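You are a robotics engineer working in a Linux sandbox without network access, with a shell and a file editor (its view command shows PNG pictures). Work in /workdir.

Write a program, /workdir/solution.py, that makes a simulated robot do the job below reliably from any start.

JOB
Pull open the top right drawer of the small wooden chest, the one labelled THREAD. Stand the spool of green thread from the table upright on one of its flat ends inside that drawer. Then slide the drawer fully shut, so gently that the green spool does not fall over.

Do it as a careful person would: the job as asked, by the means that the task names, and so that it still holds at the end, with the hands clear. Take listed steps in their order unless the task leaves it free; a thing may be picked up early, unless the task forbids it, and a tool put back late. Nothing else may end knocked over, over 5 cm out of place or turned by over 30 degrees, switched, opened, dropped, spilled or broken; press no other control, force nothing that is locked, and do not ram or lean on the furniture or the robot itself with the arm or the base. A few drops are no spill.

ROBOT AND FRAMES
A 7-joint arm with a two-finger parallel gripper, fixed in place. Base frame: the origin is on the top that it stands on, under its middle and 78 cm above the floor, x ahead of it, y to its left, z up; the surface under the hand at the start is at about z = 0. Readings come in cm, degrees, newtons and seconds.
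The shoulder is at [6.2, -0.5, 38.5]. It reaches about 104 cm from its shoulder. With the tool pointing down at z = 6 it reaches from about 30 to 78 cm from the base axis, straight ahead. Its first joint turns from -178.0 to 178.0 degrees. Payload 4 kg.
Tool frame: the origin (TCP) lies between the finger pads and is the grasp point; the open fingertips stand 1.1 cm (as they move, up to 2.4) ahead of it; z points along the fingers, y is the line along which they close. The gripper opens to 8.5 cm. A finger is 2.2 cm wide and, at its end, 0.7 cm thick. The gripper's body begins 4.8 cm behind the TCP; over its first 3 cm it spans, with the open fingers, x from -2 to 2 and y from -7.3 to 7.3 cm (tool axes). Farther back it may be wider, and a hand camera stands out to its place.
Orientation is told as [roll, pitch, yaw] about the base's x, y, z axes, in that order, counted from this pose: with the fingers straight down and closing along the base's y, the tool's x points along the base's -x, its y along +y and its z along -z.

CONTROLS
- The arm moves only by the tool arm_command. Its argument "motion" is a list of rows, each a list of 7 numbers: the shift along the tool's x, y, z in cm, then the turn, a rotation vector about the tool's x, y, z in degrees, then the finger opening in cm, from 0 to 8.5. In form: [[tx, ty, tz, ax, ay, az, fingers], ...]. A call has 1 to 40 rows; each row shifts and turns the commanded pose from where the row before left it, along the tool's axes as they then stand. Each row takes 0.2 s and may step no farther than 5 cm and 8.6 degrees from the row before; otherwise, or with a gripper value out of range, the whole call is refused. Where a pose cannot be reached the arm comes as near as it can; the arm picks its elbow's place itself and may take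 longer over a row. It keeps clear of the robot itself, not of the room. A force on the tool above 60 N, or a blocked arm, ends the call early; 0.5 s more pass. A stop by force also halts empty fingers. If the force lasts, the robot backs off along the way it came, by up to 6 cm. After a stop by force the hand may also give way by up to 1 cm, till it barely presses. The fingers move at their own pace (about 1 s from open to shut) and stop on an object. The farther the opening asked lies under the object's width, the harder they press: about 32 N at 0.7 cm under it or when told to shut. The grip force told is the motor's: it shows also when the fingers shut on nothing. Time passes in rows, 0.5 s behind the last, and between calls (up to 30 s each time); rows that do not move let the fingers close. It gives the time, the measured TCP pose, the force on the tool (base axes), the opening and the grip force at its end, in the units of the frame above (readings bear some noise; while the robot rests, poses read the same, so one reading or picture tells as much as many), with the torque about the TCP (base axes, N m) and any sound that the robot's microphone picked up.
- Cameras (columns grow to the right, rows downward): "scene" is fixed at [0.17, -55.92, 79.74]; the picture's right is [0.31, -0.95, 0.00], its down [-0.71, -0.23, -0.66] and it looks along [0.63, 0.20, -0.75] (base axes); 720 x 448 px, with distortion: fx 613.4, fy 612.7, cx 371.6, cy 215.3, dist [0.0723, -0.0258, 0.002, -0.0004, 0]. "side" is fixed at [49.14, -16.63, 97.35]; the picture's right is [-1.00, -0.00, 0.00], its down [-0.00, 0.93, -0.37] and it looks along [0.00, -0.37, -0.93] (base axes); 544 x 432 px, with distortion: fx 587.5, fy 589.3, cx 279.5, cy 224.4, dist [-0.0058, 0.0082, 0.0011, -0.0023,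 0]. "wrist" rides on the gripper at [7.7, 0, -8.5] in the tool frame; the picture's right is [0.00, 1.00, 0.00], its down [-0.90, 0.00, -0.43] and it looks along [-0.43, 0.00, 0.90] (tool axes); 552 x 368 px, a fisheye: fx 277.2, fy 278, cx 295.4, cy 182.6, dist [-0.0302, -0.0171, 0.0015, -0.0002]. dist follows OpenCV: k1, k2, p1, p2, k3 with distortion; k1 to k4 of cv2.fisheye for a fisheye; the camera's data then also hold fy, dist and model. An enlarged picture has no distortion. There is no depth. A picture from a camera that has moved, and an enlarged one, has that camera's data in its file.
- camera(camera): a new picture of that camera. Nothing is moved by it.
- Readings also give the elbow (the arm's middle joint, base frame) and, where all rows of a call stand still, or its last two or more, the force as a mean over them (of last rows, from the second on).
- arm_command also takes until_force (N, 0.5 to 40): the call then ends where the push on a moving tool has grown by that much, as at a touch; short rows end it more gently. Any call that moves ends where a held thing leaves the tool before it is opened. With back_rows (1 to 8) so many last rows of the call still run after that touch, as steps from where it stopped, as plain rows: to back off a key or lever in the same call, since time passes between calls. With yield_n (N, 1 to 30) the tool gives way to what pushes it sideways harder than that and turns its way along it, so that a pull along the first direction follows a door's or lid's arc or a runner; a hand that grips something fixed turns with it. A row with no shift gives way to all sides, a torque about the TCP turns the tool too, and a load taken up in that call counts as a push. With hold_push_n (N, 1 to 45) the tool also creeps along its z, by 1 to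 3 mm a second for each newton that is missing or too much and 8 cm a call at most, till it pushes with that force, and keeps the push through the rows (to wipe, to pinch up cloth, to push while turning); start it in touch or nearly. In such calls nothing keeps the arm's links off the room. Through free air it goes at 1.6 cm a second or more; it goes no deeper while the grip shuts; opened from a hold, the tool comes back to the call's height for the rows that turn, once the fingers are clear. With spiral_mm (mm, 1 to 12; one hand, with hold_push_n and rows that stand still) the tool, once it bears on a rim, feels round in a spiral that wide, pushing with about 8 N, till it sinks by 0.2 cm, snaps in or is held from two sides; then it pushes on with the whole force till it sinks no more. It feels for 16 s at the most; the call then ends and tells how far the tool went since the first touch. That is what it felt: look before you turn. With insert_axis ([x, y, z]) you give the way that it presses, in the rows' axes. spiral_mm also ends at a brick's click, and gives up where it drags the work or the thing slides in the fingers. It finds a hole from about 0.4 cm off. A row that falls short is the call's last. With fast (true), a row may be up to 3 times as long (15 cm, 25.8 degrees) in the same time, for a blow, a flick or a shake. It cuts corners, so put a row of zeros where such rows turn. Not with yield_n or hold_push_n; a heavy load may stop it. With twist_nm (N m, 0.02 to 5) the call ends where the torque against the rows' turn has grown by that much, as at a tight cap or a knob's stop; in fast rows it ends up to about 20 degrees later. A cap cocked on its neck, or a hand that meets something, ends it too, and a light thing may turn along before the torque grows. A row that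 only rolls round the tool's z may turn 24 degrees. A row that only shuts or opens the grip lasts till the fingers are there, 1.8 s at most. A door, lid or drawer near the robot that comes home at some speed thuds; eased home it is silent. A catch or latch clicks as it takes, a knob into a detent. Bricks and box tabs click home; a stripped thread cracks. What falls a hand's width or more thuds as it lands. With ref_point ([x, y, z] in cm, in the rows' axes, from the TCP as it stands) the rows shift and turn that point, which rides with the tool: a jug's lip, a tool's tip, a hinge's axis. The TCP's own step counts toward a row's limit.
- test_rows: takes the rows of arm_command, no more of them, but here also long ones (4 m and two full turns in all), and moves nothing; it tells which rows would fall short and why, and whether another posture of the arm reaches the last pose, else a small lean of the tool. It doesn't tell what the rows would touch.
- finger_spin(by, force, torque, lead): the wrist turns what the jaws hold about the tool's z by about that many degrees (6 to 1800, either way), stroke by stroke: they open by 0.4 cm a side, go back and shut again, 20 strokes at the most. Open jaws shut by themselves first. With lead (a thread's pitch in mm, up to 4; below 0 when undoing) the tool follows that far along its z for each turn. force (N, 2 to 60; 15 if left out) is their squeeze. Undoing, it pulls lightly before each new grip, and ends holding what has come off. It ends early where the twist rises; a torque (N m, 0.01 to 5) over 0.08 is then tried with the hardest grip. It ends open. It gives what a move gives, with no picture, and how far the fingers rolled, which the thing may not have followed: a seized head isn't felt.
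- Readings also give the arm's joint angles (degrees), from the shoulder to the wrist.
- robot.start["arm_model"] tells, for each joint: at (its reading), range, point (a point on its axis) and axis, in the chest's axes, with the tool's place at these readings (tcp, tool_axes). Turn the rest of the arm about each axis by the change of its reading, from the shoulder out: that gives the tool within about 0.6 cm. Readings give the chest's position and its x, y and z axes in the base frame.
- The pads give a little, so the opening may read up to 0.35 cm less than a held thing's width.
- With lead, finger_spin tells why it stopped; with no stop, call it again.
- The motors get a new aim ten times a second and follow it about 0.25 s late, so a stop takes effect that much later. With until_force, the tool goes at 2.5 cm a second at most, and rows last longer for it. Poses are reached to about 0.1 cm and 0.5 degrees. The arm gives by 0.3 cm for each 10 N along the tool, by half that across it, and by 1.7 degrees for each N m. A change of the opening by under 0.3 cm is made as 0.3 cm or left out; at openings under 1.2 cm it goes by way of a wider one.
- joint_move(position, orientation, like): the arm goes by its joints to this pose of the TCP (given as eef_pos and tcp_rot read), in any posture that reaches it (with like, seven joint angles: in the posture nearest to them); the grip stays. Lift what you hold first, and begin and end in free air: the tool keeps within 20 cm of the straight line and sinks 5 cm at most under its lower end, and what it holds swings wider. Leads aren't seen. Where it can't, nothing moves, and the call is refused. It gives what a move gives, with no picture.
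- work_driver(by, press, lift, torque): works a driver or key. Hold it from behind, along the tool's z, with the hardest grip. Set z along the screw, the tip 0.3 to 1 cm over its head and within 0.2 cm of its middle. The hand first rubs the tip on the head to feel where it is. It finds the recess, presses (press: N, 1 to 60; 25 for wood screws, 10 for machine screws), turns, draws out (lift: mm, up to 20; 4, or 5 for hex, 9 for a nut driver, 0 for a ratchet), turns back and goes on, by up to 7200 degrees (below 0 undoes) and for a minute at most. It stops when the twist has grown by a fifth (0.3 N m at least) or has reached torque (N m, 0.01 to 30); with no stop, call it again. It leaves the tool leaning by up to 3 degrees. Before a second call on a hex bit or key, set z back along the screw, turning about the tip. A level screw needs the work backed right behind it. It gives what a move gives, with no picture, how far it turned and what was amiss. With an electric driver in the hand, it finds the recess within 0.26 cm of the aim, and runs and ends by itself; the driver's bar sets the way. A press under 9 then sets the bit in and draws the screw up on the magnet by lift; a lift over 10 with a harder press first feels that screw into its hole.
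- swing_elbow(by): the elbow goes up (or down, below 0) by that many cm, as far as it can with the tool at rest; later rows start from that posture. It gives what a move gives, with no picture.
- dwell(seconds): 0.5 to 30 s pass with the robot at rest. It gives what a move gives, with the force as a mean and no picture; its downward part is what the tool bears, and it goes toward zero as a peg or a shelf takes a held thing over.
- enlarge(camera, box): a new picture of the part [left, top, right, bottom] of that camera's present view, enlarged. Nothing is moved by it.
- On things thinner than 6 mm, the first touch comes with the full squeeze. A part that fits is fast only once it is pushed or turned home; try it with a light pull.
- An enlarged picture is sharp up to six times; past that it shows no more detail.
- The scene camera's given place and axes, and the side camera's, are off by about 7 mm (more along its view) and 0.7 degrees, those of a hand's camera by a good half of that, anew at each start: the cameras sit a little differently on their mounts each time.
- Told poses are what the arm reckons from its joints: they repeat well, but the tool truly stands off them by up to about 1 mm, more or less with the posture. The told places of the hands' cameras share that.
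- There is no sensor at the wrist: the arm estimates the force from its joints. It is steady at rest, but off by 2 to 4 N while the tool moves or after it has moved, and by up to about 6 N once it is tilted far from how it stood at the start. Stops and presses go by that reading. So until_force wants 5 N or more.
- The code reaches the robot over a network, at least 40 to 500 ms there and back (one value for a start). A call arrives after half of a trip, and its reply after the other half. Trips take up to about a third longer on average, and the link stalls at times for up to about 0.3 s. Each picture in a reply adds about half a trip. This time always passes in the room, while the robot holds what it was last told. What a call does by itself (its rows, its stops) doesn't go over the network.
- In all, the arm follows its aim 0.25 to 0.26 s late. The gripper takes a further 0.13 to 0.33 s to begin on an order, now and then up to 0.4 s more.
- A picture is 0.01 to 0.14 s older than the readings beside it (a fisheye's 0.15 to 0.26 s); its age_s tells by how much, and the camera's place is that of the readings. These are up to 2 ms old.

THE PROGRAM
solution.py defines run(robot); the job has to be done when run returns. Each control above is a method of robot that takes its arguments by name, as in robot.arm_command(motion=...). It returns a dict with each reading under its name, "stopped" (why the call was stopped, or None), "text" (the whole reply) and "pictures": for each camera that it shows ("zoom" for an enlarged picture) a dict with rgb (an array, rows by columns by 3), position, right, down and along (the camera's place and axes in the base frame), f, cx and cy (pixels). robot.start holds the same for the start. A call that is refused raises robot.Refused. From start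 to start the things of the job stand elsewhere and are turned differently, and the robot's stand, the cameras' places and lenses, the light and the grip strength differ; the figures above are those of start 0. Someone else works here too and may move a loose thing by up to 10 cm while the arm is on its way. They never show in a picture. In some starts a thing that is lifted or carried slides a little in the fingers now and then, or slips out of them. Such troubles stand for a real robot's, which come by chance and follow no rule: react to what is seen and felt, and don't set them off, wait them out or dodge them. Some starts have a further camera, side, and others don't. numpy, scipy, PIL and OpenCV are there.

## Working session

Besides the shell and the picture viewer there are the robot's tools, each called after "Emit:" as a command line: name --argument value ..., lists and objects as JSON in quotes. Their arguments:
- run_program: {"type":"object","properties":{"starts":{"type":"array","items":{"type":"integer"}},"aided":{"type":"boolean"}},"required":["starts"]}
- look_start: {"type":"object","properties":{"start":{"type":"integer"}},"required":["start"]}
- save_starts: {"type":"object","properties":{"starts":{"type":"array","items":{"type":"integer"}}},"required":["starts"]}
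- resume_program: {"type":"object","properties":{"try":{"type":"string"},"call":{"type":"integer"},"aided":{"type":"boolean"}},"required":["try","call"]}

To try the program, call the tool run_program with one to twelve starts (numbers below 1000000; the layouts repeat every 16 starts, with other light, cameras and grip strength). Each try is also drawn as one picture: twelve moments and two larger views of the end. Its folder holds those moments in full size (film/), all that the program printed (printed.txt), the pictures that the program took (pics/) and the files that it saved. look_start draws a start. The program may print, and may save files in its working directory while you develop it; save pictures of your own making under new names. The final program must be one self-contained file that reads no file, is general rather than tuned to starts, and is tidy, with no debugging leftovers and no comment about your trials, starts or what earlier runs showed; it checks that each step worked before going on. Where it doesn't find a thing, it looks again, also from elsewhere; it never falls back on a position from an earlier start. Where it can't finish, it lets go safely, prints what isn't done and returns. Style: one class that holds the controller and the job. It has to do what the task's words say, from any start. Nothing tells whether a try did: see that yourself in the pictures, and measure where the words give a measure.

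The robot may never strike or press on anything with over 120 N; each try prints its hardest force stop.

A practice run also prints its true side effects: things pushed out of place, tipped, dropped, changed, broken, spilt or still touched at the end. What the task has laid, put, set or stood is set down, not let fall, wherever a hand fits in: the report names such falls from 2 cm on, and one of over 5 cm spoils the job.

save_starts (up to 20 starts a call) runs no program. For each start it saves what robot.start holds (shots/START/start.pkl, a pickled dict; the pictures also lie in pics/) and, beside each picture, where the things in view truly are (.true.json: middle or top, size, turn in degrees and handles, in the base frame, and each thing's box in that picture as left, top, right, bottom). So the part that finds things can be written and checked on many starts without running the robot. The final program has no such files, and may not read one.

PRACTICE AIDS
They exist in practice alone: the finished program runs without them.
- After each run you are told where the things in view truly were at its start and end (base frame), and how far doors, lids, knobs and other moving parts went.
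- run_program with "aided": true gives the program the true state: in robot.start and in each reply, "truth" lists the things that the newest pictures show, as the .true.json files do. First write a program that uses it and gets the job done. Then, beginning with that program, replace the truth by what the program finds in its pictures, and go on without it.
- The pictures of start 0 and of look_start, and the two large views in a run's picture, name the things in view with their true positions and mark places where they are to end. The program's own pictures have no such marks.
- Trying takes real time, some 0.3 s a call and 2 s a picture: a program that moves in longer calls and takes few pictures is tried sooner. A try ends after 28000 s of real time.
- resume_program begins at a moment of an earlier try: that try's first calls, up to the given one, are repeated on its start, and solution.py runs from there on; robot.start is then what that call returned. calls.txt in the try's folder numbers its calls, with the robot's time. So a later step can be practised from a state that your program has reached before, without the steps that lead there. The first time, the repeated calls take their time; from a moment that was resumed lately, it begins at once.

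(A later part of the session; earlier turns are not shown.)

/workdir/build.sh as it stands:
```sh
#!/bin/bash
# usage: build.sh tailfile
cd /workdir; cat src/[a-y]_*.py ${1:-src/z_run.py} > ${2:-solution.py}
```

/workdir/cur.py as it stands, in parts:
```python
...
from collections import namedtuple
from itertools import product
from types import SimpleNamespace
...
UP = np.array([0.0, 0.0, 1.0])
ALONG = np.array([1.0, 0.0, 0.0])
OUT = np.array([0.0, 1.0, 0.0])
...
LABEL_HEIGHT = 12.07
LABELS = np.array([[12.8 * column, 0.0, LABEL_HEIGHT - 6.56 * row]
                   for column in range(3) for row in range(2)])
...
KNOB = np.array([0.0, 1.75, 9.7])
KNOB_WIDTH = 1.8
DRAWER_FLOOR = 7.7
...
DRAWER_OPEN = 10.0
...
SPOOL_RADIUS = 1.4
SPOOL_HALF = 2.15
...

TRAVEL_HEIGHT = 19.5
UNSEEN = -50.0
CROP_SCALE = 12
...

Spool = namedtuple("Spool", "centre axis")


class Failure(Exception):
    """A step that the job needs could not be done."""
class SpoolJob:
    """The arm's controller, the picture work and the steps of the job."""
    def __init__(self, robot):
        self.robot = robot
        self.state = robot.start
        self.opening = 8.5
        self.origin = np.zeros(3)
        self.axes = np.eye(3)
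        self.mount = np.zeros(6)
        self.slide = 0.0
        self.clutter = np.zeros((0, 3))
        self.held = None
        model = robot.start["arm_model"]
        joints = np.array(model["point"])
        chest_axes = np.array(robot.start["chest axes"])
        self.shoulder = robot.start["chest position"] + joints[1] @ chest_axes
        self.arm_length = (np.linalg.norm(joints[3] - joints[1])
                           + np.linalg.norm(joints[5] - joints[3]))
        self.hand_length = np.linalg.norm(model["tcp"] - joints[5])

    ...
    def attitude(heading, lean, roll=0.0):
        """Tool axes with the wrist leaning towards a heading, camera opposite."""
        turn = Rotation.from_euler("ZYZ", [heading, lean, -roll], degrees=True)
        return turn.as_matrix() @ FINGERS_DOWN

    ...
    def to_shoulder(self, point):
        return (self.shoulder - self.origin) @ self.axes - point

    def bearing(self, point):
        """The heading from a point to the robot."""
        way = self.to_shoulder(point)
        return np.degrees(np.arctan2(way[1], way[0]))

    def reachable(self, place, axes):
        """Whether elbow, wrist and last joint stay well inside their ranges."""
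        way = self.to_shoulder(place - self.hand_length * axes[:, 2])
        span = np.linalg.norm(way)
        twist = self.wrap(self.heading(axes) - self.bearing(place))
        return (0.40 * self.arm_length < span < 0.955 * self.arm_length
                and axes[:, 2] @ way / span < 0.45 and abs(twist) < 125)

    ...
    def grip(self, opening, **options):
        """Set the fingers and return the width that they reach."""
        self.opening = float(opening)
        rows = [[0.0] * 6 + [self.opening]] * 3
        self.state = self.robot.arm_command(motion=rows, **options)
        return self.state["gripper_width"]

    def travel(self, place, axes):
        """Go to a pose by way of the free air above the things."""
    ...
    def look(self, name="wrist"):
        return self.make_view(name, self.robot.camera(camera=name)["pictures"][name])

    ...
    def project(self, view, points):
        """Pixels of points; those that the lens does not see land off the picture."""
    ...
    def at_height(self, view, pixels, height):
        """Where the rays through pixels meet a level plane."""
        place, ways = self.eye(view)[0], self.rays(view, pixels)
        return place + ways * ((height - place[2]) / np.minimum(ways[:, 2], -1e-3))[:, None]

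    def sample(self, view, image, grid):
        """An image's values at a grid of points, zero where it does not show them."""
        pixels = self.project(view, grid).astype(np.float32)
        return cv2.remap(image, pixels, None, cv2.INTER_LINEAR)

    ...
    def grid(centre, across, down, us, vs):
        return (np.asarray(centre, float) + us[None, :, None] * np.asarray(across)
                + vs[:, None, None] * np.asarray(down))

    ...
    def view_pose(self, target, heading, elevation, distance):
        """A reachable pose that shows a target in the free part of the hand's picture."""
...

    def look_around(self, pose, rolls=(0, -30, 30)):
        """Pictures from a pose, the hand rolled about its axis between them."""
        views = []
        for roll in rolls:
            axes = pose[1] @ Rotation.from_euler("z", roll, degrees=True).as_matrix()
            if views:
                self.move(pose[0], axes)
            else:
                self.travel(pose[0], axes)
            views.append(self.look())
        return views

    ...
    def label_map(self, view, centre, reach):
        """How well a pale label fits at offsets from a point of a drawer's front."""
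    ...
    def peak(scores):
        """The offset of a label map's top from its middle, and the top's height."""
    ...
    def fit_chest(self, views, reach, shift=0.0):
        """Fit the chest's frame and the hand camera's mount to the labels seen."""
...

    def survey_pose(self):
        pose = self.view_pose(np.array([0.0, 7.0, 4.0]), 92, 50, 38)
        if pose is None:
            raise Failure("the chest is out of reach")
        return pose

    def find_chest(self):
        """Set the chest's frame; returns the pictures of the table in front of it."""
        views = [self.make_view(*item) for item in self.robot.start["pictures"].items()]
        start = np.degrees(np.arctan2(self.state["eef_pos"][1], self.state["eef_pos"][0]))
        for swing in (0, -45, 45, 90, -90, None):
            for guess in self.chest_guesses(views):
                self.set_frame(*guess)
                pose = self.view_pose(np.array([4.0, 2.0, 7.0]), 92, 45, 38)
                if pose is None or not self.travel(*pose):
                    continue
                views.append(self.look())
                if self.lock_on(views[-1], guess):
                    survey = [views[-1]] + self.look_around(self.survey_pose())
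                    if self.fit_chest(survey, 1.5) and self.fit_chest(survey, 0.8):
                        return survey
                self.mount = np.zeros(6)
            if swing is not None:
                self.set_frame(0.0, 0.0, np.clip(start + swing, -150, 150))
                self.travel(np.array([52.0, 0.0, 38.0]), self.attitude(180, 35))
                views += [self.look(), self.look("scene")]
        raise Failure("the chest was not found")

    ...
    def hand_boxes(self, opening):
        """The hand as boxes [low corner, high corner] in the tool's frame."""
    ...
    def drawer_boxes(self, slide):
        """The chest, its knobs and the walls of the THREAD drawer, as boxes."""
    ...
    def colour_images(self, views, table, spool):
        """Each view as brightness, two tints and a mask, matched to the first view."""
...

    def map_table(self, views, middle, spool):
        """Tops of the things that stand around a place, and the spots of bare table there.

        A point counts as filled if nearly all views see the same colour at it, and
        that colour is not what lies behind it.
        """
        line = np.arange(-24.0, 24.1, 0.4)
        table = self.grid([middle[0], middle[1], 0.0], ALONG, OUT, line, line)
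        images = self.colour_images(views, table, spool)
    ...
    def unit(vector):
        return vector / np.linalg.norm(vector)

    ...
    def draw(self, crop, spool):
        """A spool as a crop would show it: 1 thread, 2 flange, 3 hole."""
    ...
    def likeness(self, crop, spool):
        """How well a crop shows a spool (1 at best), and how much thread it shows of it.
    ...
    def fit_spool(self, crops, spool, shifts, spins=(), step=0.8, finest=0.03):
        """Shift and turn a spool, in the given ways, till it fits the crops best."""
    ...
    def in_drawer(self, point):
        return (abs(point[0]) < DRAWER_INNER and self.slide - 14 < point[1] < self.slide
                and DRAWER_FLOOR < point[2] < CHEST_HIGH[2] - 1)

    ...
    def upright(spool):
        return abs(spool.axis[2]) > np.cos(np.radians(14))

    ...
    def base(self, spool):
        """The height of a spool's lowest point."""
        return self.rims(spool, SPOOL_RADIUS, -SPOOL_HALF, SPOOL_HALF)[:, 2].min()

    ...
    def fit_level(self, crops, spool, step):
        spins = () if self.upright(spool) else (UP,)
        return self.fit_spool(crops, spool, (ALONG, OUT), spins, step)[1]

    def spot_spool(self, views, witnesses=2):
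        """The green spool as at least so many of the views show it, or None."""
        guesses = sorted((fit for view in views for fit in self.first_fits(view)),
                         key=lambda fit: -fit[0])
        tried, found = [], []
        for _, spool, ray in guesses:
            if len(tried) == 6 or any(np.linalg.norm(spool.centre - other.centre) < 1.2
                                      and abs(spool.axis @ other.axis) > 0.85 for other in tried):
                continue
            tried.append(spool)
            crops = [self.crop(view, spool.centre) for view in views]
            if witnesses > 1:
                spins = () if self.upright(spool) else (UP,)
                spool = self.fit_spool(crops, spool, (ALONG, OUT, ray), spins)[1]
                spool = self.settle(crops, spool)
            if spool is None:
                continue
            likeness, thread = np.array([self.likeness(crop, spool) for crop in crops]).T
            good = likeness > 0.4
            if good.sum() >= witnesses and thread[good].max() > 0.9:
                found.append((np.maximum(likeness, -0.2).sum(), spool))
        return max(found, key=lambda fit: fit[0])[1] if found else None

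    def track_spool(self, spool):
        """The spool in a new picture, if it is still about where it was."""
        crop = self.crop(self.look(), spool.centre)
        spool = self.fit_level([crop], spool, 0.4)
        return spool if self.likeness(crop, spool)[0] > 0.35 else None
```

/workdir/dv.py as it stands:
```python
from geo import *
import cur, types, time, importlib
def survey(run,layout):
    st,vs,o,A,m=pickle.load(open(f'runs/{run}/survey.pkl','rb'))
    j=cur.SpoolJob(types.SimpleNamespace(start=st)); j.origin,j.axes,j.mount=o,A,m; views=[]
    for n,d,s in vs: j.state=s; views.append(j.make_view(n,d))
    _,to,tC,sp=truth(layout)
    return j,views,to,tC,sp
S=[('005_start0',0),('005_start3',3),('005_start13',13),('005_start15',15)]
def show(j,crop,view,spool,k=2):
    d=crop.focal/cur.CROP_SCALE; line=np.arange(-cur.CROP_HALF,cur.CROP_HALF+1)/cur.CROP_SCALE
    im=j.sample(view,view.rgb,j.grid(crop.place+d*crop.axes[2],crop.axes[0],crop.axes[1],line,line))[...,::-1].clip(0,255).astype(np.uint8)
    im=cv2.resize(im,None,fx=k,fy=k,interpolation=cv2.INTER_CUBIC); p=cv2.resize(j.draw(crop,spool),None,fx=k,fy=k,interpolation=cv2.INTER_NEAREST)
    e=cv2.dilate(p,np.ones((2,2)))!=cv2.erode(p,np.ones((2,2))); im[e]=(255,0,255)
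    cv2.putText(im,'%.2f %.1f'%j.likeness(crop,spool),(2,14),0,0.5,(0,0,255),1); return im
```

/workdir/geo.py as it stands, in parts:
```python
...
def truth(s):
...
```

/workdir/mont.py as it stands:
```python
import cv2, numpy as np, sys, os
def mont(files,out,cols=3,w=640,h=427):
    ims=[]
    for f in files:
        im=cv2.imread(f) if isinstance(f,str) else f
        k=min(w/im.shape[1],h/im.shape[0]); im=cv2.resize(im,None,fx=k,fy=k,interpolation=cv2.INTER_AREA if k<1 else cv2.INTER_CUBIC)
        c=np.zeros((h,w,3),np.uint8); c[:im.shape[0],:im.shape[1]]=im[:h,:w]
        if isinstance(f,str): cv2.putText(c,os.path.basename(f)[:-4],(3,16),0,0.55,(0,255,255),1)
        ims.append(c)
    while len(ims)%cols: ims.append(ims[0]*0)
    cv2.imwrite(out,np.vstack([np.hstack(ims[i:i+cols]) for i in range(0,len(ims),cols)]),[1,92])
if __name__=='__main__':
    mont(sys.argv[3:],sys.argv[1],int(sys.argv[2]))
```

```bash
cd /workdir; python3 - <<'E'
s=open('src/a_head.py').read()
s=s.replace("from itertools import product","from itertools import combinations, product")
s=s.replace('''TRAVEL_HEIGHT = 19.5
''','''# Where to look for the spool: in front of the drawer first, then around it.
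SEARCH_SPOTS = np.array([[0.0, 8.0, 3.0], [-18.0, 10.0, 3.0], [17.0, 12.0, 3.0],
                         [0.0, 27.0, 3.0], [-22.0, 26.0, 3.0], [20.0, 32.0, 3.0]])

# Gaps between the hand and other things: the least, a fair one, and all that is of use.
SNUG, FAIR, AMPLE = 0.3, 1.2, 2.0

TRAVEL_HEIGHT = 19.5
''')
s=s.replace('''Spool = namedtuple("Spool", "centre axis")
''','''Spool = namedtuple("Spool", "centre axis")
Option = namedtuple("Option", "cost place axes opening")
Plan = namedtuple("Plan", "route axes opening room")
''')
s=s.replace('''        self.held = None
''','''        self.contents = np.zeros((0, 3))
        self.bare = np.zeros((0, 3))
        self.held = None
        self.taken = None
''')
open('src/a_head.py','w').write(s)

s=open('src/c_cam.py').read()
a=s.index('    def look_around')
s=s[:a]+'''    def survey(self, target):
        """Pictures of a place from three sides; rolling the hand adds further angles."""
        views = []
        for heading, elevation, distance, rolls in ((92, 50, 38, (0, -30, 30)),
                                                    (125, 58, 34, (0,)), (75, 66, 32, (0,))):
            pose = self.view_pose(target, heading, elevation, distance)
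            for roll in rolls if pose else ():
                turn = Rotation.from_euler("z", roll, degrees=True).as_matrix()
                self.travel(pose[0], pose[1] @ turn)
                views.append(self.look())
        return views

'''
open('src/c_cam.py','w').write(s)

s=open('src/d_chest.py').read()
a=s.index('    def survey_pose'); b=s.index('    def find_chest')
s=s[:a]+s[b:]
s=s.replace("survey = [views[-1]] + self.look_around(self.survey_pose())","survey = [views[-1]] + self.survey(SEARCH_SPOTS[0])")
s=s.rstrip()+'''

    def measure_slide(self, view, expected):
        """Set how far the drawer stands open, by its label; tells whether that was seen."""
        for guess in [expected, *sorted(range(11), key=lambda slide: abs(slide - expected))]:
            label = LABELS[0] + guess * OUT
            offset, quality = self.peak(self.label_map(view, label, 1.2))
            if quality > 0.35 and abs(offset[0]) < 0.6:
                pixel = self.project(view, label + offset)
                self.slide = max(self.at_height(view, pixel, LABEL_HEIGHT)[0, 1], 0.0)
                return True
        self.slide = expected
        return False

'''
open('src/d_chest.py','w').write(s)

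s=open('src/e_room.py').read()
s=s.rstrip()+'''

    def map_drawer(self, view, spool):
        """Tops of the other things in the drawer: all that is not of its floor's colour."""
        floor = self.grid(DRAWER_FLOOR * UP, ALONG, OUT, np.arange(-4.8, 4.81, 0.3),
                          np.arange(-1.5, self.slide - 1.0, 0.3))
        flat = self.sample(view, self.colour_images([view], floor, spool)[0], floor)
        shown = flat[..., 3] > 0.99
        if not shown.any():
            return self.contents
        tint = flat[..., 1:3] - np.median(flat[shown], axis=0)[1:3]
        odd = np.uint8(shown & (np.linalg.norm(tint, axis=2) > 0.17))
        odd = cv2.morphologyEx(odd, cv2.MORPH_OPEN, np.ones((3, 3)))
        return floor[odd > 0] + 2 * SPOOL_HALF * UP - self.slide * OUT

'''
open('src/e_room.py','w').write(s)

s=open('src/f_spool.py').read()
a=s.index('    def track_spool')
s=s[:a]+'''    def track_spool(self, spool):
        """The spool in a new picture, or None if it is no longer about where it was."""
        crop = self.crop(self.look(), spool.centre)
        if crop.shown[self.draw(crop, spool) > 0].mean() < 0.5:
            return spool
        seen = self.fit_level([crop], spool, 0.4)
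        stayed = np.linalg.norm(seen.centre - spool.centre) < 0.8 and seen.axis @ spool.axis > 0.96
        return seen if stayed and self.likeness(crop, seen)[0] > 0.35 else None

    def look_into_drawer(self):
        pose = self.view_pose(np.array([0.0, self.slide / 2, DRAWER_FLOOR]), 100, 85, 22)
        if pose is None or not self.travel(*pose):
            raise Failure("the drawer cannot be looked into")
        return self.look()

    def search(self, target, views=None):
        """Look for the spool around a place, and map the things near it once it is found."""
        views = views or self.survey(target)
        inside = [self.look_into_drawer()] if self.is_open() else []
        spool = self.spot_spool(views + inside)
        hint = spool or self.spot_spool(views + inside + [self.look("scene")], witnesses=1)
        if hint and not (spool and np.linalg.norm(spool.centre - target) < 17):
            views = views + self.survey(hint.centre)
            spool = self.spot_spool(views + inside)
        if spool and len(views) > 2:
            self.clutter, self.bare = self.map_table(views, (spool.centre + 16 * OUT) / 2, spool)
        if spool and inside:
            self.contents = self.map_drawer(inside[0], spool)
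        return spool

    def find_spool(self, views=None):
        """Find the spool; if need be, shut the drawer that may hide it and look all round."""
        spool = self.search(SEARCH_SPOTS[0], views)
        if spool is None and self.is_open():
            self.slide_drawer(0.0)
        for target in SEARCH_SPOTS:
            spool = spool or self.search(target)
        if spool is None:
            raise Failure("the green spool was not found")
        return spool

'''
open('src/f_spool.py','w').write(s)
E
cat > src/g_plan.py <<'E'
    # -------------------------------------------------------- the planner

    def scene(self, slide, inside=False):
        """What the hand must not touch: boxes, and points on their edges and on loose things."""
        boxes = self.drawer_boxes(slide)
        if inside:
            boxes = np.delete(boxes, 2, axis=0)
        points = [np.linspace(a, b, int(2 * np.abs(a - b).sum()) + 2)
                  for box in self.corners(boxes) for a, b in combinations(box, 2)
                  if (a != b).sum() == 1]
        points += [self.contents + slide * OUT - depth * UP for depth in range(4)]
        points += [self.clutter[self.clutter[:, 2] > depth] - depth * UP for depth in range(12)]
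        return boxes, np.concatenate(points)

    def lowest(self, axes, opening):
        """The height of the hand's lowest corner over the TCP."""
        return (self.corners(self.hand_boxes(opening)) @ axes[2]).min()

    @staticmethod
    def route(place, way):
        """Waypoints from a working place, first along a way and then up to the free air."""
        near = place + 6.0 * way
        return np.array([place, near, [near[0], near[1], max(near[2], TRAVEL_HEIGHT)]])

    def room(self, route, axes, opening, scene, needed):
        """The least gap between hand, held spool and scene on a route; stops under needed."""
        boxes, points = scene
        points = points[np.linalg.norm(points - route[0] + 6 * axes[:, 2], axis=1) < 22]
        hand = self.hand_boxes(opening)
        corners = self.corners(hand).reshape(-1, 3) @ axes.T
        least = np.inf
        for place in np.concatenate([np.linspace(*route[:2], 5), np.linspace(*route[1:], 6)[1:]]):
            gaps = [self.gaps(place + corners, boxes), self.gaps((points - place) @ axes, hand)]
            if self.held:
                centre = place + axes @ self.held.centre
                gaps += [np.linalg.norm(points - centre, axis=1) - 1.9,
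                         self.gaps(centre[None], boxes) - 1.9]
            least = min(least, np.concatenate(gaps).min())
            if least < needed:
                break
        return least

    def choose(self, options, scene, least=SNUG):
        """The plan whose room outweighs its cost most, or None if none has the least room."""
        best, top = None, -np.inf
        for cost, place, axes, opening in sorted(options, key=lambda option: option.cost):
            for way in (UP, -axes[:, 2]):
                needed = max(least, top + cost + 0.02)
                route = self.route(place, way)
                wrist = place - self.hand_length * axes[:, 2]
                if needed < AMPLE and wrist[1] > -5 and all(self.reachable(p, axes) for p in route):
                    room = min(self.room(route, axes, opening, scene, needed), AMPLE)
                    if room >= needed:
                        best, top = Plan(route, axes, opening, room), room - cost
        return best

    def standing_grasps(self, spool):
        """Ways to take a standing spool near its top, best with the wrist leaning a little."""
        pad = spool.centre + 1.75 * UP
        for turn, lean, opening in product(range(-120, 121, 15), (20, 10, 30, 0, 40, -15),
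                                           (5.0, 4.3)):
            axes = self.attitude(self.bearing(pad) + turn, lean)
            cost = abs(lean - 20) / 50 + abs(turn + 15) / 400 + (5.0 - opening) / 5
            yield Option(cost, pad - 0.55 * axes[:, 2], axes, opening)

    def lying_grasps(self, spool):
        """Ways to take a lying spool, best leaning so far that a quarter turn stands it up."""
        along = np.degrees(np.arctan2(spool.axis[1], spool.axis[0]))
        across = [(0.0, 55), (0.1, -35), (0.2, 48), (0.9, 20), (0.9, 0), (1.0, -15), (1.0, 35)]
        ways = [(cost, along + turn, lean, opening) for (cost, lean), turn, opening
                in product(across, (0, 180), (5.0, 4.0))]
        ways += [(1.2, along + turn, lean, opening) for lean, turn, opening
                 in product((0, 20, -15, 35), (90, -90), (6.3, 5.4))]
        for cost, heading, lean, opening in ways:
            axes = self.attitude(heading, lean)
            place = spool.centre - 1.5 * axes[:, 2]
            place[2] = max(place[2], self.base(spool) + 0.3 - self.lowest(axes, 2.6))
            yield Option(cost - opening / 10, place, axes, opening)

    def plan_grasp(self, spool, slide):
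        grasps = self.standing_grasps if self.upright(spool) else self.lying_grasps
        return self.choose(grasps(spool), self.scene(slide, self.in_drawer(spool.centre)))

    def settings(self, spots, standing):
        """Ways to set the held spool down, standing or lying, on (cost, spot) pairs."""
        hand = self.pose()[1]
        axis = hand @ self.held.axis
        width = self.state["gripper_width"]
        for goal in (UP, -UP) if standing else (self.unit(axis * [1, 1, 0]),):
            normal = np.cross(axis, goal) + 1e-9
            tilt = self.unit(normal) * np.arccos(np.clip(axis @ goal, -1, 1))
            level = Rotation.from_rotvec(tilt).as_matrix() @ hand
            height = -self.base(Spool(level @ self.held.centre, goal))
            if level[2, 2] > -0.4 or height + self.lowest(level, width) < 0.05:
                continue
            for (cost, spot), turn in product(spots, range(-120, 121, 15)):
                spin = self.bearing(spot) + turn - self.heading(level)
                axes = Rotation.from_euler("z", spin, degrees=True).as_matrix() @ level
                place = spot - (axes @ self.held.centre) * [1, 1, 0] + height * UP
                aim = self.unit(self.to_shoulder(spot) * [1, 1, 0]) @ axes @ self.held.axis
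                awkward = abs(turn + 15) / 400 + (0.0 if standing else 3 * (1 - abs(aim)))
                yield Option(cost + awkward, place, axes, width + 1.4)

    def plan_in_drawer(self):
        """How to stand the held spool in the open drawer, or None."""
        spots = [(0.06 * np.hypot(x, y - 4.8), np.array([x, self.slide - y, DRAWER_FLOOR]))
                 for x, y in product((0.0, -1.2, 1.2, -2.4, 2.4), (3.2, 4.0, 4.8, 5.6, 6.8))]
        return self.choose(self.settings(spots, True), self.scene(self.slide, True), 0.5)

    def plan_on_table(self):
        """How to set the held spool on bare table, clear of the open drawer, or None."""
        scene = self.scene(DRAWER_OPEN)
        here = self.pose()[0]
        spots = [(0.3 * max(8.0 - np.linalg.norm((scene[1] - spot)[:, :2], axis=1).min(), 0.0)
                  + np.linalg.norm((spot - here)[:2]) / 40, spot) for spot in self.bare
                 if self.gaps(spot[None] + 8 * UP, scene[0])[0] > 3]
        spots = sorted(spots, key=lambda spot: spot[0])[:16]
        plan = self.choose(self.settings(spots, True), scene)
        if plan is None and abs(self.pose()[1][2] @ self.held.axis) < 0.7:
            plan = self.choose(self.settings(spots, False), scene)
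        return plan

E
cat > src/h_steps.py <<'E'
    # --------------------------------------------------------- the drawer

    def is_open(self):
        return self.slide > DRAWER_OPEN - 1.0

    def knob_plan(self):
        """How to take the knob, from above its front and clear of loose things."""
        options = []
        for lean in (45, 35, 55, 25):
            axes = self.attitude(90, lean)
            place = KNOB + self.slide * OUT - 1.85 * axes[:, 2]
            route = self.route(place, -axes[:, 2])
            if all(self.reachable(place + (end - self.slide) * OUT, axes) for end in (0, DRAWER_OPEN)):
                hand = self.hand_boxes(4.5)
                pulled = place + (DRAWER_OPEN - self.slide) * OUT
                room = self.gaps((self.clutter - pulled) @ axes, hand).min(initial=FAIR)
                options.append(Plan(route, axes, 4.5, room))
        if not options:
            raise Failure("the drawer's knob is out of reach")
        return max(options, key=lambda plan: plan.room)

    def push_home(self, shut):
        """Ease the gripped knob in, slowly at the end, till the drawer meets its stop."""
        if self.pose()[0][1] > shut[1] + 1.0:
            self.move(shut + 0.8 * OUT, step=0.4, yield_n=8, until_force=35)
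        for force in (10, 20, 35):
            here = self.pose()[0]
            self.move([here[0], shut[1] - 0.7, here[2]], step=0.15, until_force=force)
            if self.pose()[0][1] < shut[1] + 0.3:
                break

    def slide_drawer(self, goal):
        """Take the knob, slide the drawer open or shut, let go and check by the label."""
        for _ in range(4):
            plan = self.knob_plan()
            self.grip(plan.opening)
            expected = self.slide
            if (self.travel(plan.route[2], plan.axes) and self.move(plan.route[1], plan.axes, 1.5)
                    and self.move(plan.route[0], plan.axes, 0.7, until_force=15)
                    and abs(self.grip(0.0, yield_n=5) - KNOB_WIDTH) < 0.4):
                start = self.pose()[0]
                if goal > self.slide:
                    self.move(start + (goal - self.slide) * OUT, step=0.6, yield_n=8)
                else:
                    self.push_home(start - self.slide * OUT)
                expected = float(np.clip(self.slide + self.pose()[0][1] - start[1], 0, DRAWER_OPEN))
            self.grip(plan.opening)
            self.move(self.pose()[0] - 6.0 * plan.axes[:, 2], plan.axes, 1.0)
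            seen = self.measure_slide(self.look(), expected)
            if not seen and self.travel(self.pose()[0] + [0.0, 8.0, 5.0], plan.axes):
                seen = self.measure_slide(self.look(), expected)
            if seen and (self.is_open() if goal else self.slide < 0.25):
                return
        raise Failure("the drawer does not " + ("open" if goal else "shut"))

    # ------------------------------------------------- handling the spool

    def rise(self, plan):
        """Leave a working place along a plan's route."""
        for point in plan.route[1:]:
            for _ in range(2):
                if self.pose()[0][2] < point[2] - 0.6:
                    self.move(point, plan.axes, 1.2)

    def still_held(self):
        """Whether the spool is in the hand; a picture tells where it has slid to."""
        if not 2.2 < self.grip(0.0) < 5.0:
            self.held = None
            return False
        place, axes = self.pose()
        spool = Spool(place + axes @ self.held.centre, axes @ self.held.axis)
        crop = self.crop(self.look(), spool.centre, masked=False)
        moved = self.fit_spool([crop], spool, axes.T, step=0.4)[1]
        turned = self.fit_spool([crop], moved, axes.T, (axes[:, 1],), step=0.4)[1]
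        seen = turned if turned.axis @ spool.axis < np.cos(np.radians(9)) else moved
        if self.likeness(crop, seen)[0] > 0.35:
            self.held = Spool((seen.centre - place) @ axes * [1, 0, 1], seen.axis @ axes)
        return True

    def pick(self, spool, plan):
        """Take the spool and lift it, looking on the way whether it is still there."""
        self.grip(plan.opening)
        seen = spool if self.travel(plan.route[2], plan.axes) else None
        for point, step in ((plan.route[1], 1.5), (plan.route[0], 0.6), (None, 0.0)):
            seen = seen and self.track_spool(seen)
            if seen and step and not self.move(point + seen.centre - spool.centre, plan.axes,
                                               step, until_force=12):
                seen = None
        if seen:
            place, axes = self.pose()
            width = 2 * (SPOOL_HALF if abs(axes[:, 1] @ seen.axis) > 0.7 else SPOOL_RADIUS)
            if abs(self.grip(0.0) - width) < 0.5:
                self.held = Spool((seen.centre - place) @ axes * [1, 0, 1], seen.axis @ axes)
                self.taken = plan._replace(route=plan.route + place - plan.route[0])
            else:
                self.grip(plan.opening)
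        self.rise(plan)
        return self.held is not None and self.still_held()

    def touch_down(self, plan):
        """Lower the held spool till it bears on what is under it."""
        place = plan.route[0]
        way = self.unit(plan.route[1] - place)
        if self.move(plan.route[1], plan.axes, 1.0, until_force=10):
            self.move(place + 1.8 * way, plan.axes, 0.5, until_force=10)
        for _ in range(4):
            height = self.pose()[0][2]
            if self.state["gripper_width"] < 2.2:
                break
            self.move(place - 0.9 * UP, plan.axes, 0.15, until_force=6)
            if self.pose()[0][2] < place[2] + 0.3 or height - self.pose()[0][2] < 0.3:
                break

    def put_down(self, planner):
        """Carry the spool to a planned place and set it down; returns where, if it got there."""
        plan = planner()
        for _ in range(3):
            if plan is None:
                return None
            before = self.held
            arrived = self.travel(plan.route[2], plan.axes)
            if not self.still_held():
                return None
            if (arrived and np.linalg.norm(self.held.centre - before.centre) < 0.5
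                    and self.held.axis @ before.axis > 0.99):
                return self.release(plan)
            plan = planner()
        return None

    def release(self, plan):
        """Set the spool down from over a plan's place and let go; returns where it is."""
        self.touch_down(plan)
        place, axes = self.pose()
        centre = place + axes @ self.held.centre if self.grip(0.0) > 2.2 else None
        self.held = None
        if centre is not None:
            self.grip(plan.opening)
        self.rise(plan)
        return centre

    def put_back(self):
        """Set the spool down, if it is still held, where it was taken from."""
        if self.held:
            self.travel(self.taken.route[2], self.taken.axes)
            self.release(self.taken)

    # ------------------------------------------------------------ the job

    def store_spool(self, views):
        """Open the drawer and stand the spool in it.

        A spool that lies, or that the open drawer would hem in, is first stood on
        bare table. Each round begins with a new look at where the spool is.
        """
        stored = None
        for _ in range(12):
            spool = self.find_spool(views)
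            views = None
            if (stored is not None and self.is_open() and self.upright(spool)
                    and np.linalg.norm(spool.centre - stored) < 1.5):
                return
            if not self.in_drawer(spool.centre):
                shut, opened = (self.plan_grasp(spool, slide) for slide in (0.0, DRAWER_OPEN))
                roomy = opened and opened.room > min(FAIR, (shut or opened).room - 0.1)
                if self.slide > 1.0 and not roomy:
                    self.slide_drawer(0.0)
                    continue
                if roomy and self.upright(spool) and not self.is_open():
                    self.slide_drawer(DRAWER_OPEN)
                    self.contents = self.map_drawer(self.look_into_drawer(), None)
            plan = self.plan_grasp(spool, self.slide)
            stored = None
            if plan and self.pick(spool, plan):
                if self.is_open():
                    stored = self.put_down(self.plan_in_drawer)
                if self.held:
                    self.put_down(self.plan_on_table)
                self.put_back()
        raise Failure("the green spool could not be stood in the drawer")

    def clear_away(self):
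        """Let go of whatever is held and leave the hand in the free air."""
        self.put_back()
        if self.opening == 0.0:
            self.grip(min(self.state["gripper_width"] + 2.0, 8.5))
        place = self.pose()[0]
        self.move([place[0], place[1], max(place[2], TRAVEL_HEIGHT + 3)], step=1.5)

    def run(self):
        undone = "opening the drawer, standing the green spool in it and shutting it"
        try:
            views = self.find_chest()
            self.measure_slide(views[0], 0.0)
            self.store_spool(views)
            undone = "shutting the drawer"
            self.slide_drawer(0.0)
            print("The green spool stands in the THREAD drawer, and the drawer is shut.")
        except (Failure, self.robot.Refused) as error:
            print(f"Not done: {undone} ({error}).")
        self.clear_away()

E
cat > src/z_run.py <<'E'

def run(robot):
    SpoolJob(robot).run()
E
cat > dev2.py <<'E'

def run(robot):
    import pickle, time, functools
    np.set_printoptions(precision=2,suppress=True,linewidth=200)
    j=SpoolJob(robot); log=[]; t0=time.time()
    def fmt(r):
        if isinstance(r,Plan): return 'Plan(%s head %.0f lean %.0f way %s op %.1f room %.2f)'%(r.route[0],j.heading(r.axes),np.degrees(np.arcsin(r.axes[2,0])),(r.route[1]-r.route[0])/6,r.opening,r.room)
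        if isinstance(r,(list,)): return 'list%d'%len(r)
        if isinstance(r,np.ndarray) and r.size>6: return 'arr%s'%(r.shape,)
        if isinstance(r,tuple) and not isinstance(r,Spool): return str([fmt(a) for a in r])
        return str(r).replace('array','')
    def wrap(name,extra=lambda:''):
        f=getattr(j,name)
        @functools.wraps(f)
        def g(*a,**k):
            t=time.process_time(); r=f(*a,**k)
            line='%.0fs %s -> %s %s cpu%.1f'%(j.state['time'],name,fmt(r),extra(),time.process_time()-t)
            log.append(line); open('log.txt','w').write('\n'.join(log)+'\n')
            return r
        setattr(j,name,g)
    for n in ('spot_spool','track_spool','plan_grasp','plan_in_drawer','plan_on_table','knob_plan','pick','release','map_table','map_drawer'): wrap(n)
    wrap('find_chest',lambda:'%s %.1f %s'%(j.origin,np.degrees(np.arctan2(j.axes[1,0],j.axes[0,0])),j.mount))
    wrap('measure_slide',lambda:'%.2f'%j.slide); wrap('still_held',lambda:fmt(j.held)); wrap('touch_down',lambda:str(j.pose()[0])); wrap('push_home',lambda:str(j.pose()[0]))
    mv=j.move
    def move(place,*a,**k):
        r=mv(place,*a,**k)
        if not r or j.state.get('sound'): log.append('   move %s at %s %s %s F%s w%.2f %s'%(np.array(place),j.pose()[0],k,j.state['stopped'],np.array(j.state['force']),j.state['gripper_width'],j.state.get('sound','')))
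        return r
    j.move=move
    views=[]; lk=j.look
    def look(*a):
        v=lk(*a); views.append((v.name,v.data,{k:x for k,x in v.state.items() if k not in('pictures','arm_model')},j.slide,j.held and tuple(j.held))); log.append('   pic %d'%(len(views)-1)); return v
    j.look=look
    try: j.run()
    finally:
        open('log.txt','w').write('\n'.join(log).replace('\n   pic',' #')+'\n')
        pickle.dump((robot.start,views,j.origin,j.axes,j.mount,j.clutter,j.bare,j.contents),open('views.pkl','wb'))
E
./build.sh dev2.py; ./build.sh empty.py cur.py; python3 -m pyflakes solution.py; wc -l solution.py
cat > t_plan.py <<'E'
from dv import *
def fmt(j,r): return r and 'Plan(%s head %.0f lean %.0f way %s op %.1f room %.2f)'%(r.route[0],j.heading(r.axes),np.degrees(np.arcsin(r.axes[2,0])),(r.route[1]-r.route[0])/6,r.opening,r.room)
def setpose(j,p,R,w):
    j.state=dict(j.state,eef_pos=j.origin+j.axes@p,tcp_rot=cur.Rotation.from_matrix(j.axes@R@cur.FINGERS_DOWN).as_euler('xyz',degrees=True),gripper_width=w)
if __name__=='__main__':
    j,v,o,C,sp=survey(*S[0]); j.fit_chest(v,1.5); j.fit_chest(v,0.8); s=j.spot_spool(v); clutter,bare=j.map_table(v,[0,12],s)
    cont=np.array([[x,y-10.15,12.0] for x in np.arange(-1.5,1.6,.3) for y in np.arange(-1.5,1.6,.3) if np.hypot(x,y)<1.5])
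    for l in range(16):
        st,o,C,sp=truth(l); j=cur.SpoolJob(types.SimpleNamespace(start=st)); j.origin=o-1.73*C[:,1]; j.axes=C; j.clutter,j.bare,j.contents=clutter,bare,cont
        s=cur.Spool((sp-j.origin)@C*[1,1,0]+[0,0,2.15],cur.UP); t=time.time()
        a=j.plan_grasp(s,0); b=j.plan_grasp(s,10); print(l,s.centre,'knob lean',round(np.degrees(np.arcsin(j.knob_plan().axes[2,0]))),'\n  shut',fmt(j,a),'\n  open',fmt(j,b),round(time.time()-t,1))
        g=b if b and b.room>min(1.2,a.room-.1) else a
        j.held=cur.Spool((s.centre-g.route[0])@g.axes,s.axis@g.axes); setpose(j,g.route[2],g.axes,2.72); j.slide=10; t=time.time()
        print('  put ',fmt(j,j.plan_in_drawer() if g is b else j.plan_on_table()),round(time.time()-t,1))
E
python3 t_plan.py
```

```text
1189 solution.py
0 [11.6   7.73  2.15] knob lean 45 
  shut Plan([11.46  7.85  4.42] head 139 lean 20 way [0. 0. 1.] op 5.0 room 2.00) 
  open Plan([11.67  8.08  4.32] head 79 lean 40 way [0.12 0.63 0.77] op 4.3 room 0.54) 0.3
  put  Plan([20.65 32.91  4.42] head 144 lean 20 way [0. 0. 1.] op 4.1 room 2.00) 0.0
1 [-10.1   15.43   2.15] knob lean 45 
  shut Plan([-10.18  15.6    4.42] head 116 lean 20 way [0. 0. 1.] op 5.0 room 2.00) 
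  open Plan([-10.09  15.62   4.42] head 86 lean 20 way [0. 0. 1.] op 5.0 room 2.00) 0.1
  put  Plan([-0.04  5.38 12.12] head 101 lean 20 way [0. 0. 1.] op 4.1 room 0.88) 1.9
2 [11.24  7.6   2.15] knob lean 45 
  shut Plan([11.1   7.72  4.42] head 140 lean 20 way [0. 0. 1.] op 5.0 room 1.99) 
  open None 0.3
  put  Plan([20.65 32.91  4.42] head 145 lean 20 way [0. 0. 1.] op 4.1 room 2.00) 0.0
3 [-4.74  7.88  2.15] knob lean 45 
  shut Plan([-4.86  8.02  4.42] head 132 lean 20 way [0. 0. 1.] op 5.0 room 2.00) 
  open None 1.0
  put  Plan([-9.6  16.99  4.42] head 89 lean 20 way [0. 0. 1.] op 4.1 room 2.00) 0.1
4 [ 4.6  10.53  2.15] knob lean 45 
  shut Plan([ 4.56 10.45  4.44] head -118 lean 10 way [0. 0. 1.] op 5.0 room 1.99) 
  open None 1.8
  put  Plan([-9.59 16.9   4.44] head 86 lean 10 way [0. 0. 1.] op 4.1 room 2.00) 0.1
5 [10.11 10.    2.15] knob lean 45 
  shut Plan([ 9.94 10.08  4.42] head 156 lean 20 way [0. 0. 1.] op 5.0 room 0.91) 
  open None 0.7
  put  Plan([20.65 32.91  4.42] head 145 lean 20 way [0. 0. 1.] op 4.1 room 2.00) 0.1
6 [-5.37  8.94  2.15] knob lean 45 
  shut Plan([-5.46  9.11  4.42] head 117 lean 20 way [0. 0. 1.] op 5.0 room 2.00) 
  open None 2.3
  put  Plan([-9.6  16.99  4.42] head 89 lean 20 way [0. 0. 1.] op 4.1 room 2.00) 0.1
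7 [-7.71  8.31  2.15] knob lean 45 
  shut Plan([-7.74  8.49  4.42] head 100 lean 20 way [0. 0. 1.] op 5.0 room 2.00) 
  open Plan([-8.06  8.24  4.32] head -170 lean 40 way [-0.63 -0.11  0.77] op 5.0 room 1.70) 1.8
  put  None 1.5
8 [-8.8  10.33  2.15] knob lean 45 
  shut Plan([-8.87 10.5   4.42] head 113 lean 20 way [0. 0. 1.] op 5.0 room 2.00) 
  open Plan([-9.08 10.54  4.32] head 143 lean 40 way [-0.52  0.38  0.77] op 5.0 room 2.00) 1.5
  put  None 2.3
9 [-10.7    6.23   2.15] knob lean 45 
  shut Plan([-10.67   6.42   4.42] head 80 lean 20 way [0. 0. 1.] op 5.0 room 2.00) 
  open Plan([-10.95   6.35   4.38] head 155 lean 30 way [-0.45  0.21  0.87] op 5.0 room 2.00) 1.1
  put  Plan([-0.12  4.65 12.08] head 116 lean 30 way [0. 0. 1.] op 4.1 room 0.55) 1.9
10 [-6.9   9.63  2.15] knob lean 45 
  shut Plan([-6.98  9.8   4.42] head 114 lean 20 way [0. 0. 1.] op 5.0 room 2.00) 
  open Plan([-7.25  9.67  4.32] head 174 lean 40 way [-0.64  0.07  0.77] op 5.0 room 1.05) 2.9
  put  Plan([-9.59 16.99  4.42] head 86 lean 20 way [0. 0. 1.] op 4.1 room 2.00) 0.1
11 [-9.12 11.84  2.15] knob lean 45 
  shut Plan([-9.21 12.01  4.42] head 119 lean 20 way [0. 0. 1.] op 5.0 room 2.00) 
  open Plan([-9.29 12.15  4.32] head 119 lean 40 way [-0.31  0.56  0.77] op 5.0 room 2.00) 0.7
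  put  None 1.8
12 [-9.76  4.13  2.15] knob lean 45 
  shut Plan([-9.69  4.31  4.42] head 69 lean 20 way [0. 0. 1.] op 5.0 room 1.89) 
  open Plan([-10.05   4.34   4.32] head 144 lean 40 way [-0.52  0.37  0.77] op 5.0 room 1.36) 2.2
  put  None 2.0
13 [ 4.3  12.53  2.15] knob lean 45 
  shut Plan([ 4.12 12.57  4.42] head 168 lean 20 way [0. 0. 1.] op 4.3 room 0.89) 
  open None 2.0
  put  Plan([-9.59 16.99  4.42] head 86 lean 20 way [0. 0. 1.] op 4.1 room 2.00) 0.1
14 [-3.   11.43  2.15] knob lean 45 
  shut Plan([-3.17 11.34  4.42] head -152 lean 20 way [0. 0. 1.] op 5.0 room 2.00) 
  open Plan([-3.08 11.77  4.32] head 103 lean 40 way [-0.14  0.63  0.77] op 5.0 room 0.41) 2.4
  put  Plan([-9.59 16.99  4.42] head 86 lean 20 way [0. 0. 1.] op 4.1 room 2.00) 0.1
15 [ 9.8  12.23  2.15] knob lean 45 
  shut Plan([ 9.79 12.13  4.44] head -94 lean 10 way [0. 0. 1.] op 5.0 room 2.00) 
  open None 1.4
  put  Plan([20.72 32.85  4.44] head 152 lean 10 way [0. 0. 1.] op 4.1 room 2.00) 0.0
python3.13: No module named pyflakes
```

```bash
cd /workdir; python3 - <<'E'
s=open('src/g_plan.py').read()
a=s.index('    def standing_grasps'); b=s.index('    def lying_grasps')
s=s[:a]+'''    def standing_grasps(self, spool, leans):
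        """Ways to take a standing spool near its top, best with the wrist leaning a little."""
        pad = spool.centre + 1.75 * UP
        for turn, lean, opening in product(range(-120, 121, 15), leans, (5.0, 4.3)):
            axes = self.attitude(self.bearing(pad) + turn, lean)
            cost = abs(lean - 20) / 50 + abs(turn + 15) / 400 + (5.0 - opening) / 5
            yield Option(cost, pad - 0.55 * axes[:, 2], axes, opening)

'''+s[b:]
s=s.replace('''    def plan_grasp(self, spool, slide):
        grasps = self.standing_grasps if self.upright(spool) else self.lying_grasps
        return self.choose(grasps(spool), self.scene(slide, self.in_drawer(spool.centre)))
''','''    def plan_grasp(self, spool, slide, leans=ALL_LEANS):
        """How to take the spool while the drawer stands so far open, or None."""
        options = (self.standing_grasps(spool, leans) if self.upright(spool)
                   else self.lying_grasps(spool))
        return self.choose(options, self.scene(slide, self.in_drawer(spool.centre)))
''')
s=s.replace('''        here = self.pose()[0]
        spots = [(0.3 * max(8.0 - np.linalg.norm((scene[1] - spot)[:, :2], axis=1).min(), 0.0)
                  + np.linalg.norm((spot - here)[:2]) / 40, spot) for spot in self.bare
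''','''        spots = [(0.3 * max(7.0 - np.linalg.norm((scene[1] - spot)[:, :2], axis=1).min(), 0.0)
                  + np.linalg.norm(spot - SEARCH_SPOTS[0]) / 12, spot) for spot in self.bare
''')
open('src/g_plan.py','w').write(s)
s=open('src/a_head.py').read()
s=s.replace('''TRAVEL_HEIGHT = 19.5
''','''# Leans of the hand on a standing spool: those that fit into the drawer, and all.
DRAWER_LEANS = (20, 12, 26)
ALL_LEANS = DRAWER_LEANS + (0, -15, -30, 40, 55)

TRAVEL_HEIGHT = 19.5
''')
open('src/a_head.py','w').write(s)
s=open('src/h_steps.py').read()
a=s.index('            if not self.in_drawer(spool.centre):'); b=s.index('            stored = None\n            if plan and')
s=s[:a]+'''            plan = self.plan_grasp(spool, self.slide)
            if self.slide > 1.0 and not self.in_drawer(spool.centre):
                shut = self.plan_grasp(spool, 0.0)
                if not plan or (shut and plan.room < min(0.8, shut.room - 0.1)):
                    self.slide_drawer(0.0)
                    continue
            if plan and self.upright(spool) and not self.is_open():
                opened = self.plan_grasp(spool, DRAWER_OPEN, DRAWER_LEANS)
                if opened and opened.room > min(FAIR, plan.room - 0.1):
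                    self.slide_drawer(DRAWER_OPEN)
                    self.contents = self.map_drawer(self.look_into_drawer(), None)
                    plan = opened
'''+s[b:]
open('src/h_steps.py','w').write(s)
s=open('t_plan.py').read()
s=s.replace("b=j.plan_grasp(s,10)","b=j.plan_grasp(s,10,cur.DRAWER_LEANS)")
open('t_plan.py','w').write(s)
E
./build.sh dev2.py; ./build.sh empty.py cur.py; python3 t_plan.py | grep -v shut | cut -c1-100 | paste - - - | sed 's/knob lean 45//; s/way \[0. 0. 1.\]//g; s/  */ /g'
python3 - <<'E'
from dv import *
from mont import mont
ims=[]
for r,l in S:
    j,v,o,C,sp=survey(r,l); j.fit_chest(v,1.5); j.fit_chest(v,0.8); s=j.spot_spool(v); tops,bare=j.map_table(v,(s.centre+16*cur.OUT)/2,s)
    im=v[-1].rgb[...,::-1].clip(0,255).astype(np.uint8); im=cv2.resize(im,None,fx=1.4,fy=1.4)
    for p in j.project(v[-1],bare): cv2.circle(im,tuple(np.int32(p*1.4)),2,(255,0,0),-1)
    for p,t in zip(j.project(v[-1],tops),tops): cv2.circle(im,tuple(np.int32(p*1.4)),1,(0,int(255-20*t[2]),255),-1)
    ims.append(im)
mont(ims,'view/m.jpg',2,772,515)
E
```

```text
0 [11.6 7.73 2.15] 	 open None 0.2	 put Plan([-8.16 16.9 4.42] head 148 lean 20 op 4.1 room 2.00) 0.1
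1 [-10.1 15.43 2.15] 	 open Plan([-10.09 15.62 4.42] head 86 lean 20 op 5.0 room 2.00) 0.1	 put Plan([-0.04 5.38 12.12] head 101 lean 20 op 4.1 room 0.88) 2.2
2 [11.24 7.6 2.15] 	 open None 0.2	 put Plan([-8.16 16.89 4.42] head 150 lean 20 op 4.1 room 2.00) 0.1
3 [-4.74 7.88 2.15] 	 open None 1.0	 put Plan([-8.16 16.89 4.42] head 150 lean 20 op 4.1 room 2.00) 0.1
4 [ 4.6 10.53 2.15] 	 open None 1.7	 put Plan([-8.11 16.83 4.44] head 162 lean 12 op 4.1 room 2.00) 0.2
5 [10.11 10. 2.15] 	 open None 0.7	 put Plan([-8.11 16.83 4.44] head 165 lean 12 op 4.1 room 2.00) 0.2
6 [-5.37 8.94 2.15] 	 open None 1.3	 put Plan([-8.16 16.89 4.42] head 150 lean 20 op 4.1 room 2.00) 0.1
7 [-7.71 8.31 2.15] 	 open None 0.9	 put Plan([-8.16 16.89 4.42] head 150 lean 20 op 4.1 room 2.00) 0.1
8 [-8.8 10.33 2.15] 	 open Plan([-8.87 10.5 4.42] head 113 lean 20 way [-0.14 0.31 0.94] op 5.0 room 0.36) 1.4	 put Plan([-8.16 16.9 4.42] head 148 lean 20 op 4.1 room 2.00) 0.1
9 [-10.7 6.23 2.15] 	 open Plan([-10.92 6.33 4.39] head 155 lean 26 op 5.0 room 1.75) 1.7	 put Plan([-0.11 4.62 12.09] head 116 lean 26 op 4.1 room 0.69) 2.0
10 [-6.9 9.63 2.15] 	 open None 1.4	 put Plan([-8.16 16.9 4.42] head 148 lean 20 op 4.1 room 2.00) 0.1
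11 [-9.12 11.84 2.15] 	 open Plan([-9.12 12.08 4.39] head 89 lean 26 way [0.01 0.44 0.9 ] op 5.0 room 1.35) 1.0	 put Plan([-0.12 4.61 12.09] head 120 lean 26 op 4.1 room 0.69) 1.5
12 [-9.76 4.13 2.15] 	 open Plan([-9.95 4.27 4.39] head 144 lean 26 op 5.0 room 0.69) 1.6	 put Plan([-8.17 16.88 4.42] head 153 lean 20 op 4.1 room 2.00) 0.1
13 [ 4.3 12.53 2.15] 	 open None 1.6	 put Plan([-8.16 16.9 4.42] head 148 lean 20 op 4.1 room 2.00) 0.1
14 [-3. 11.43 2.15] 	 open None 1.4	 put Plan([-8.11 16.83 4.44] head 163 lean 12 op 4.1 room 2.00) 0.1
15 [ 9.8 12.23 2.15] 	 open None 0.9	 put Plan([-8.11 16.82 4.44] head 168 lean 12 op 4.1 room 2.00) 0.1
```

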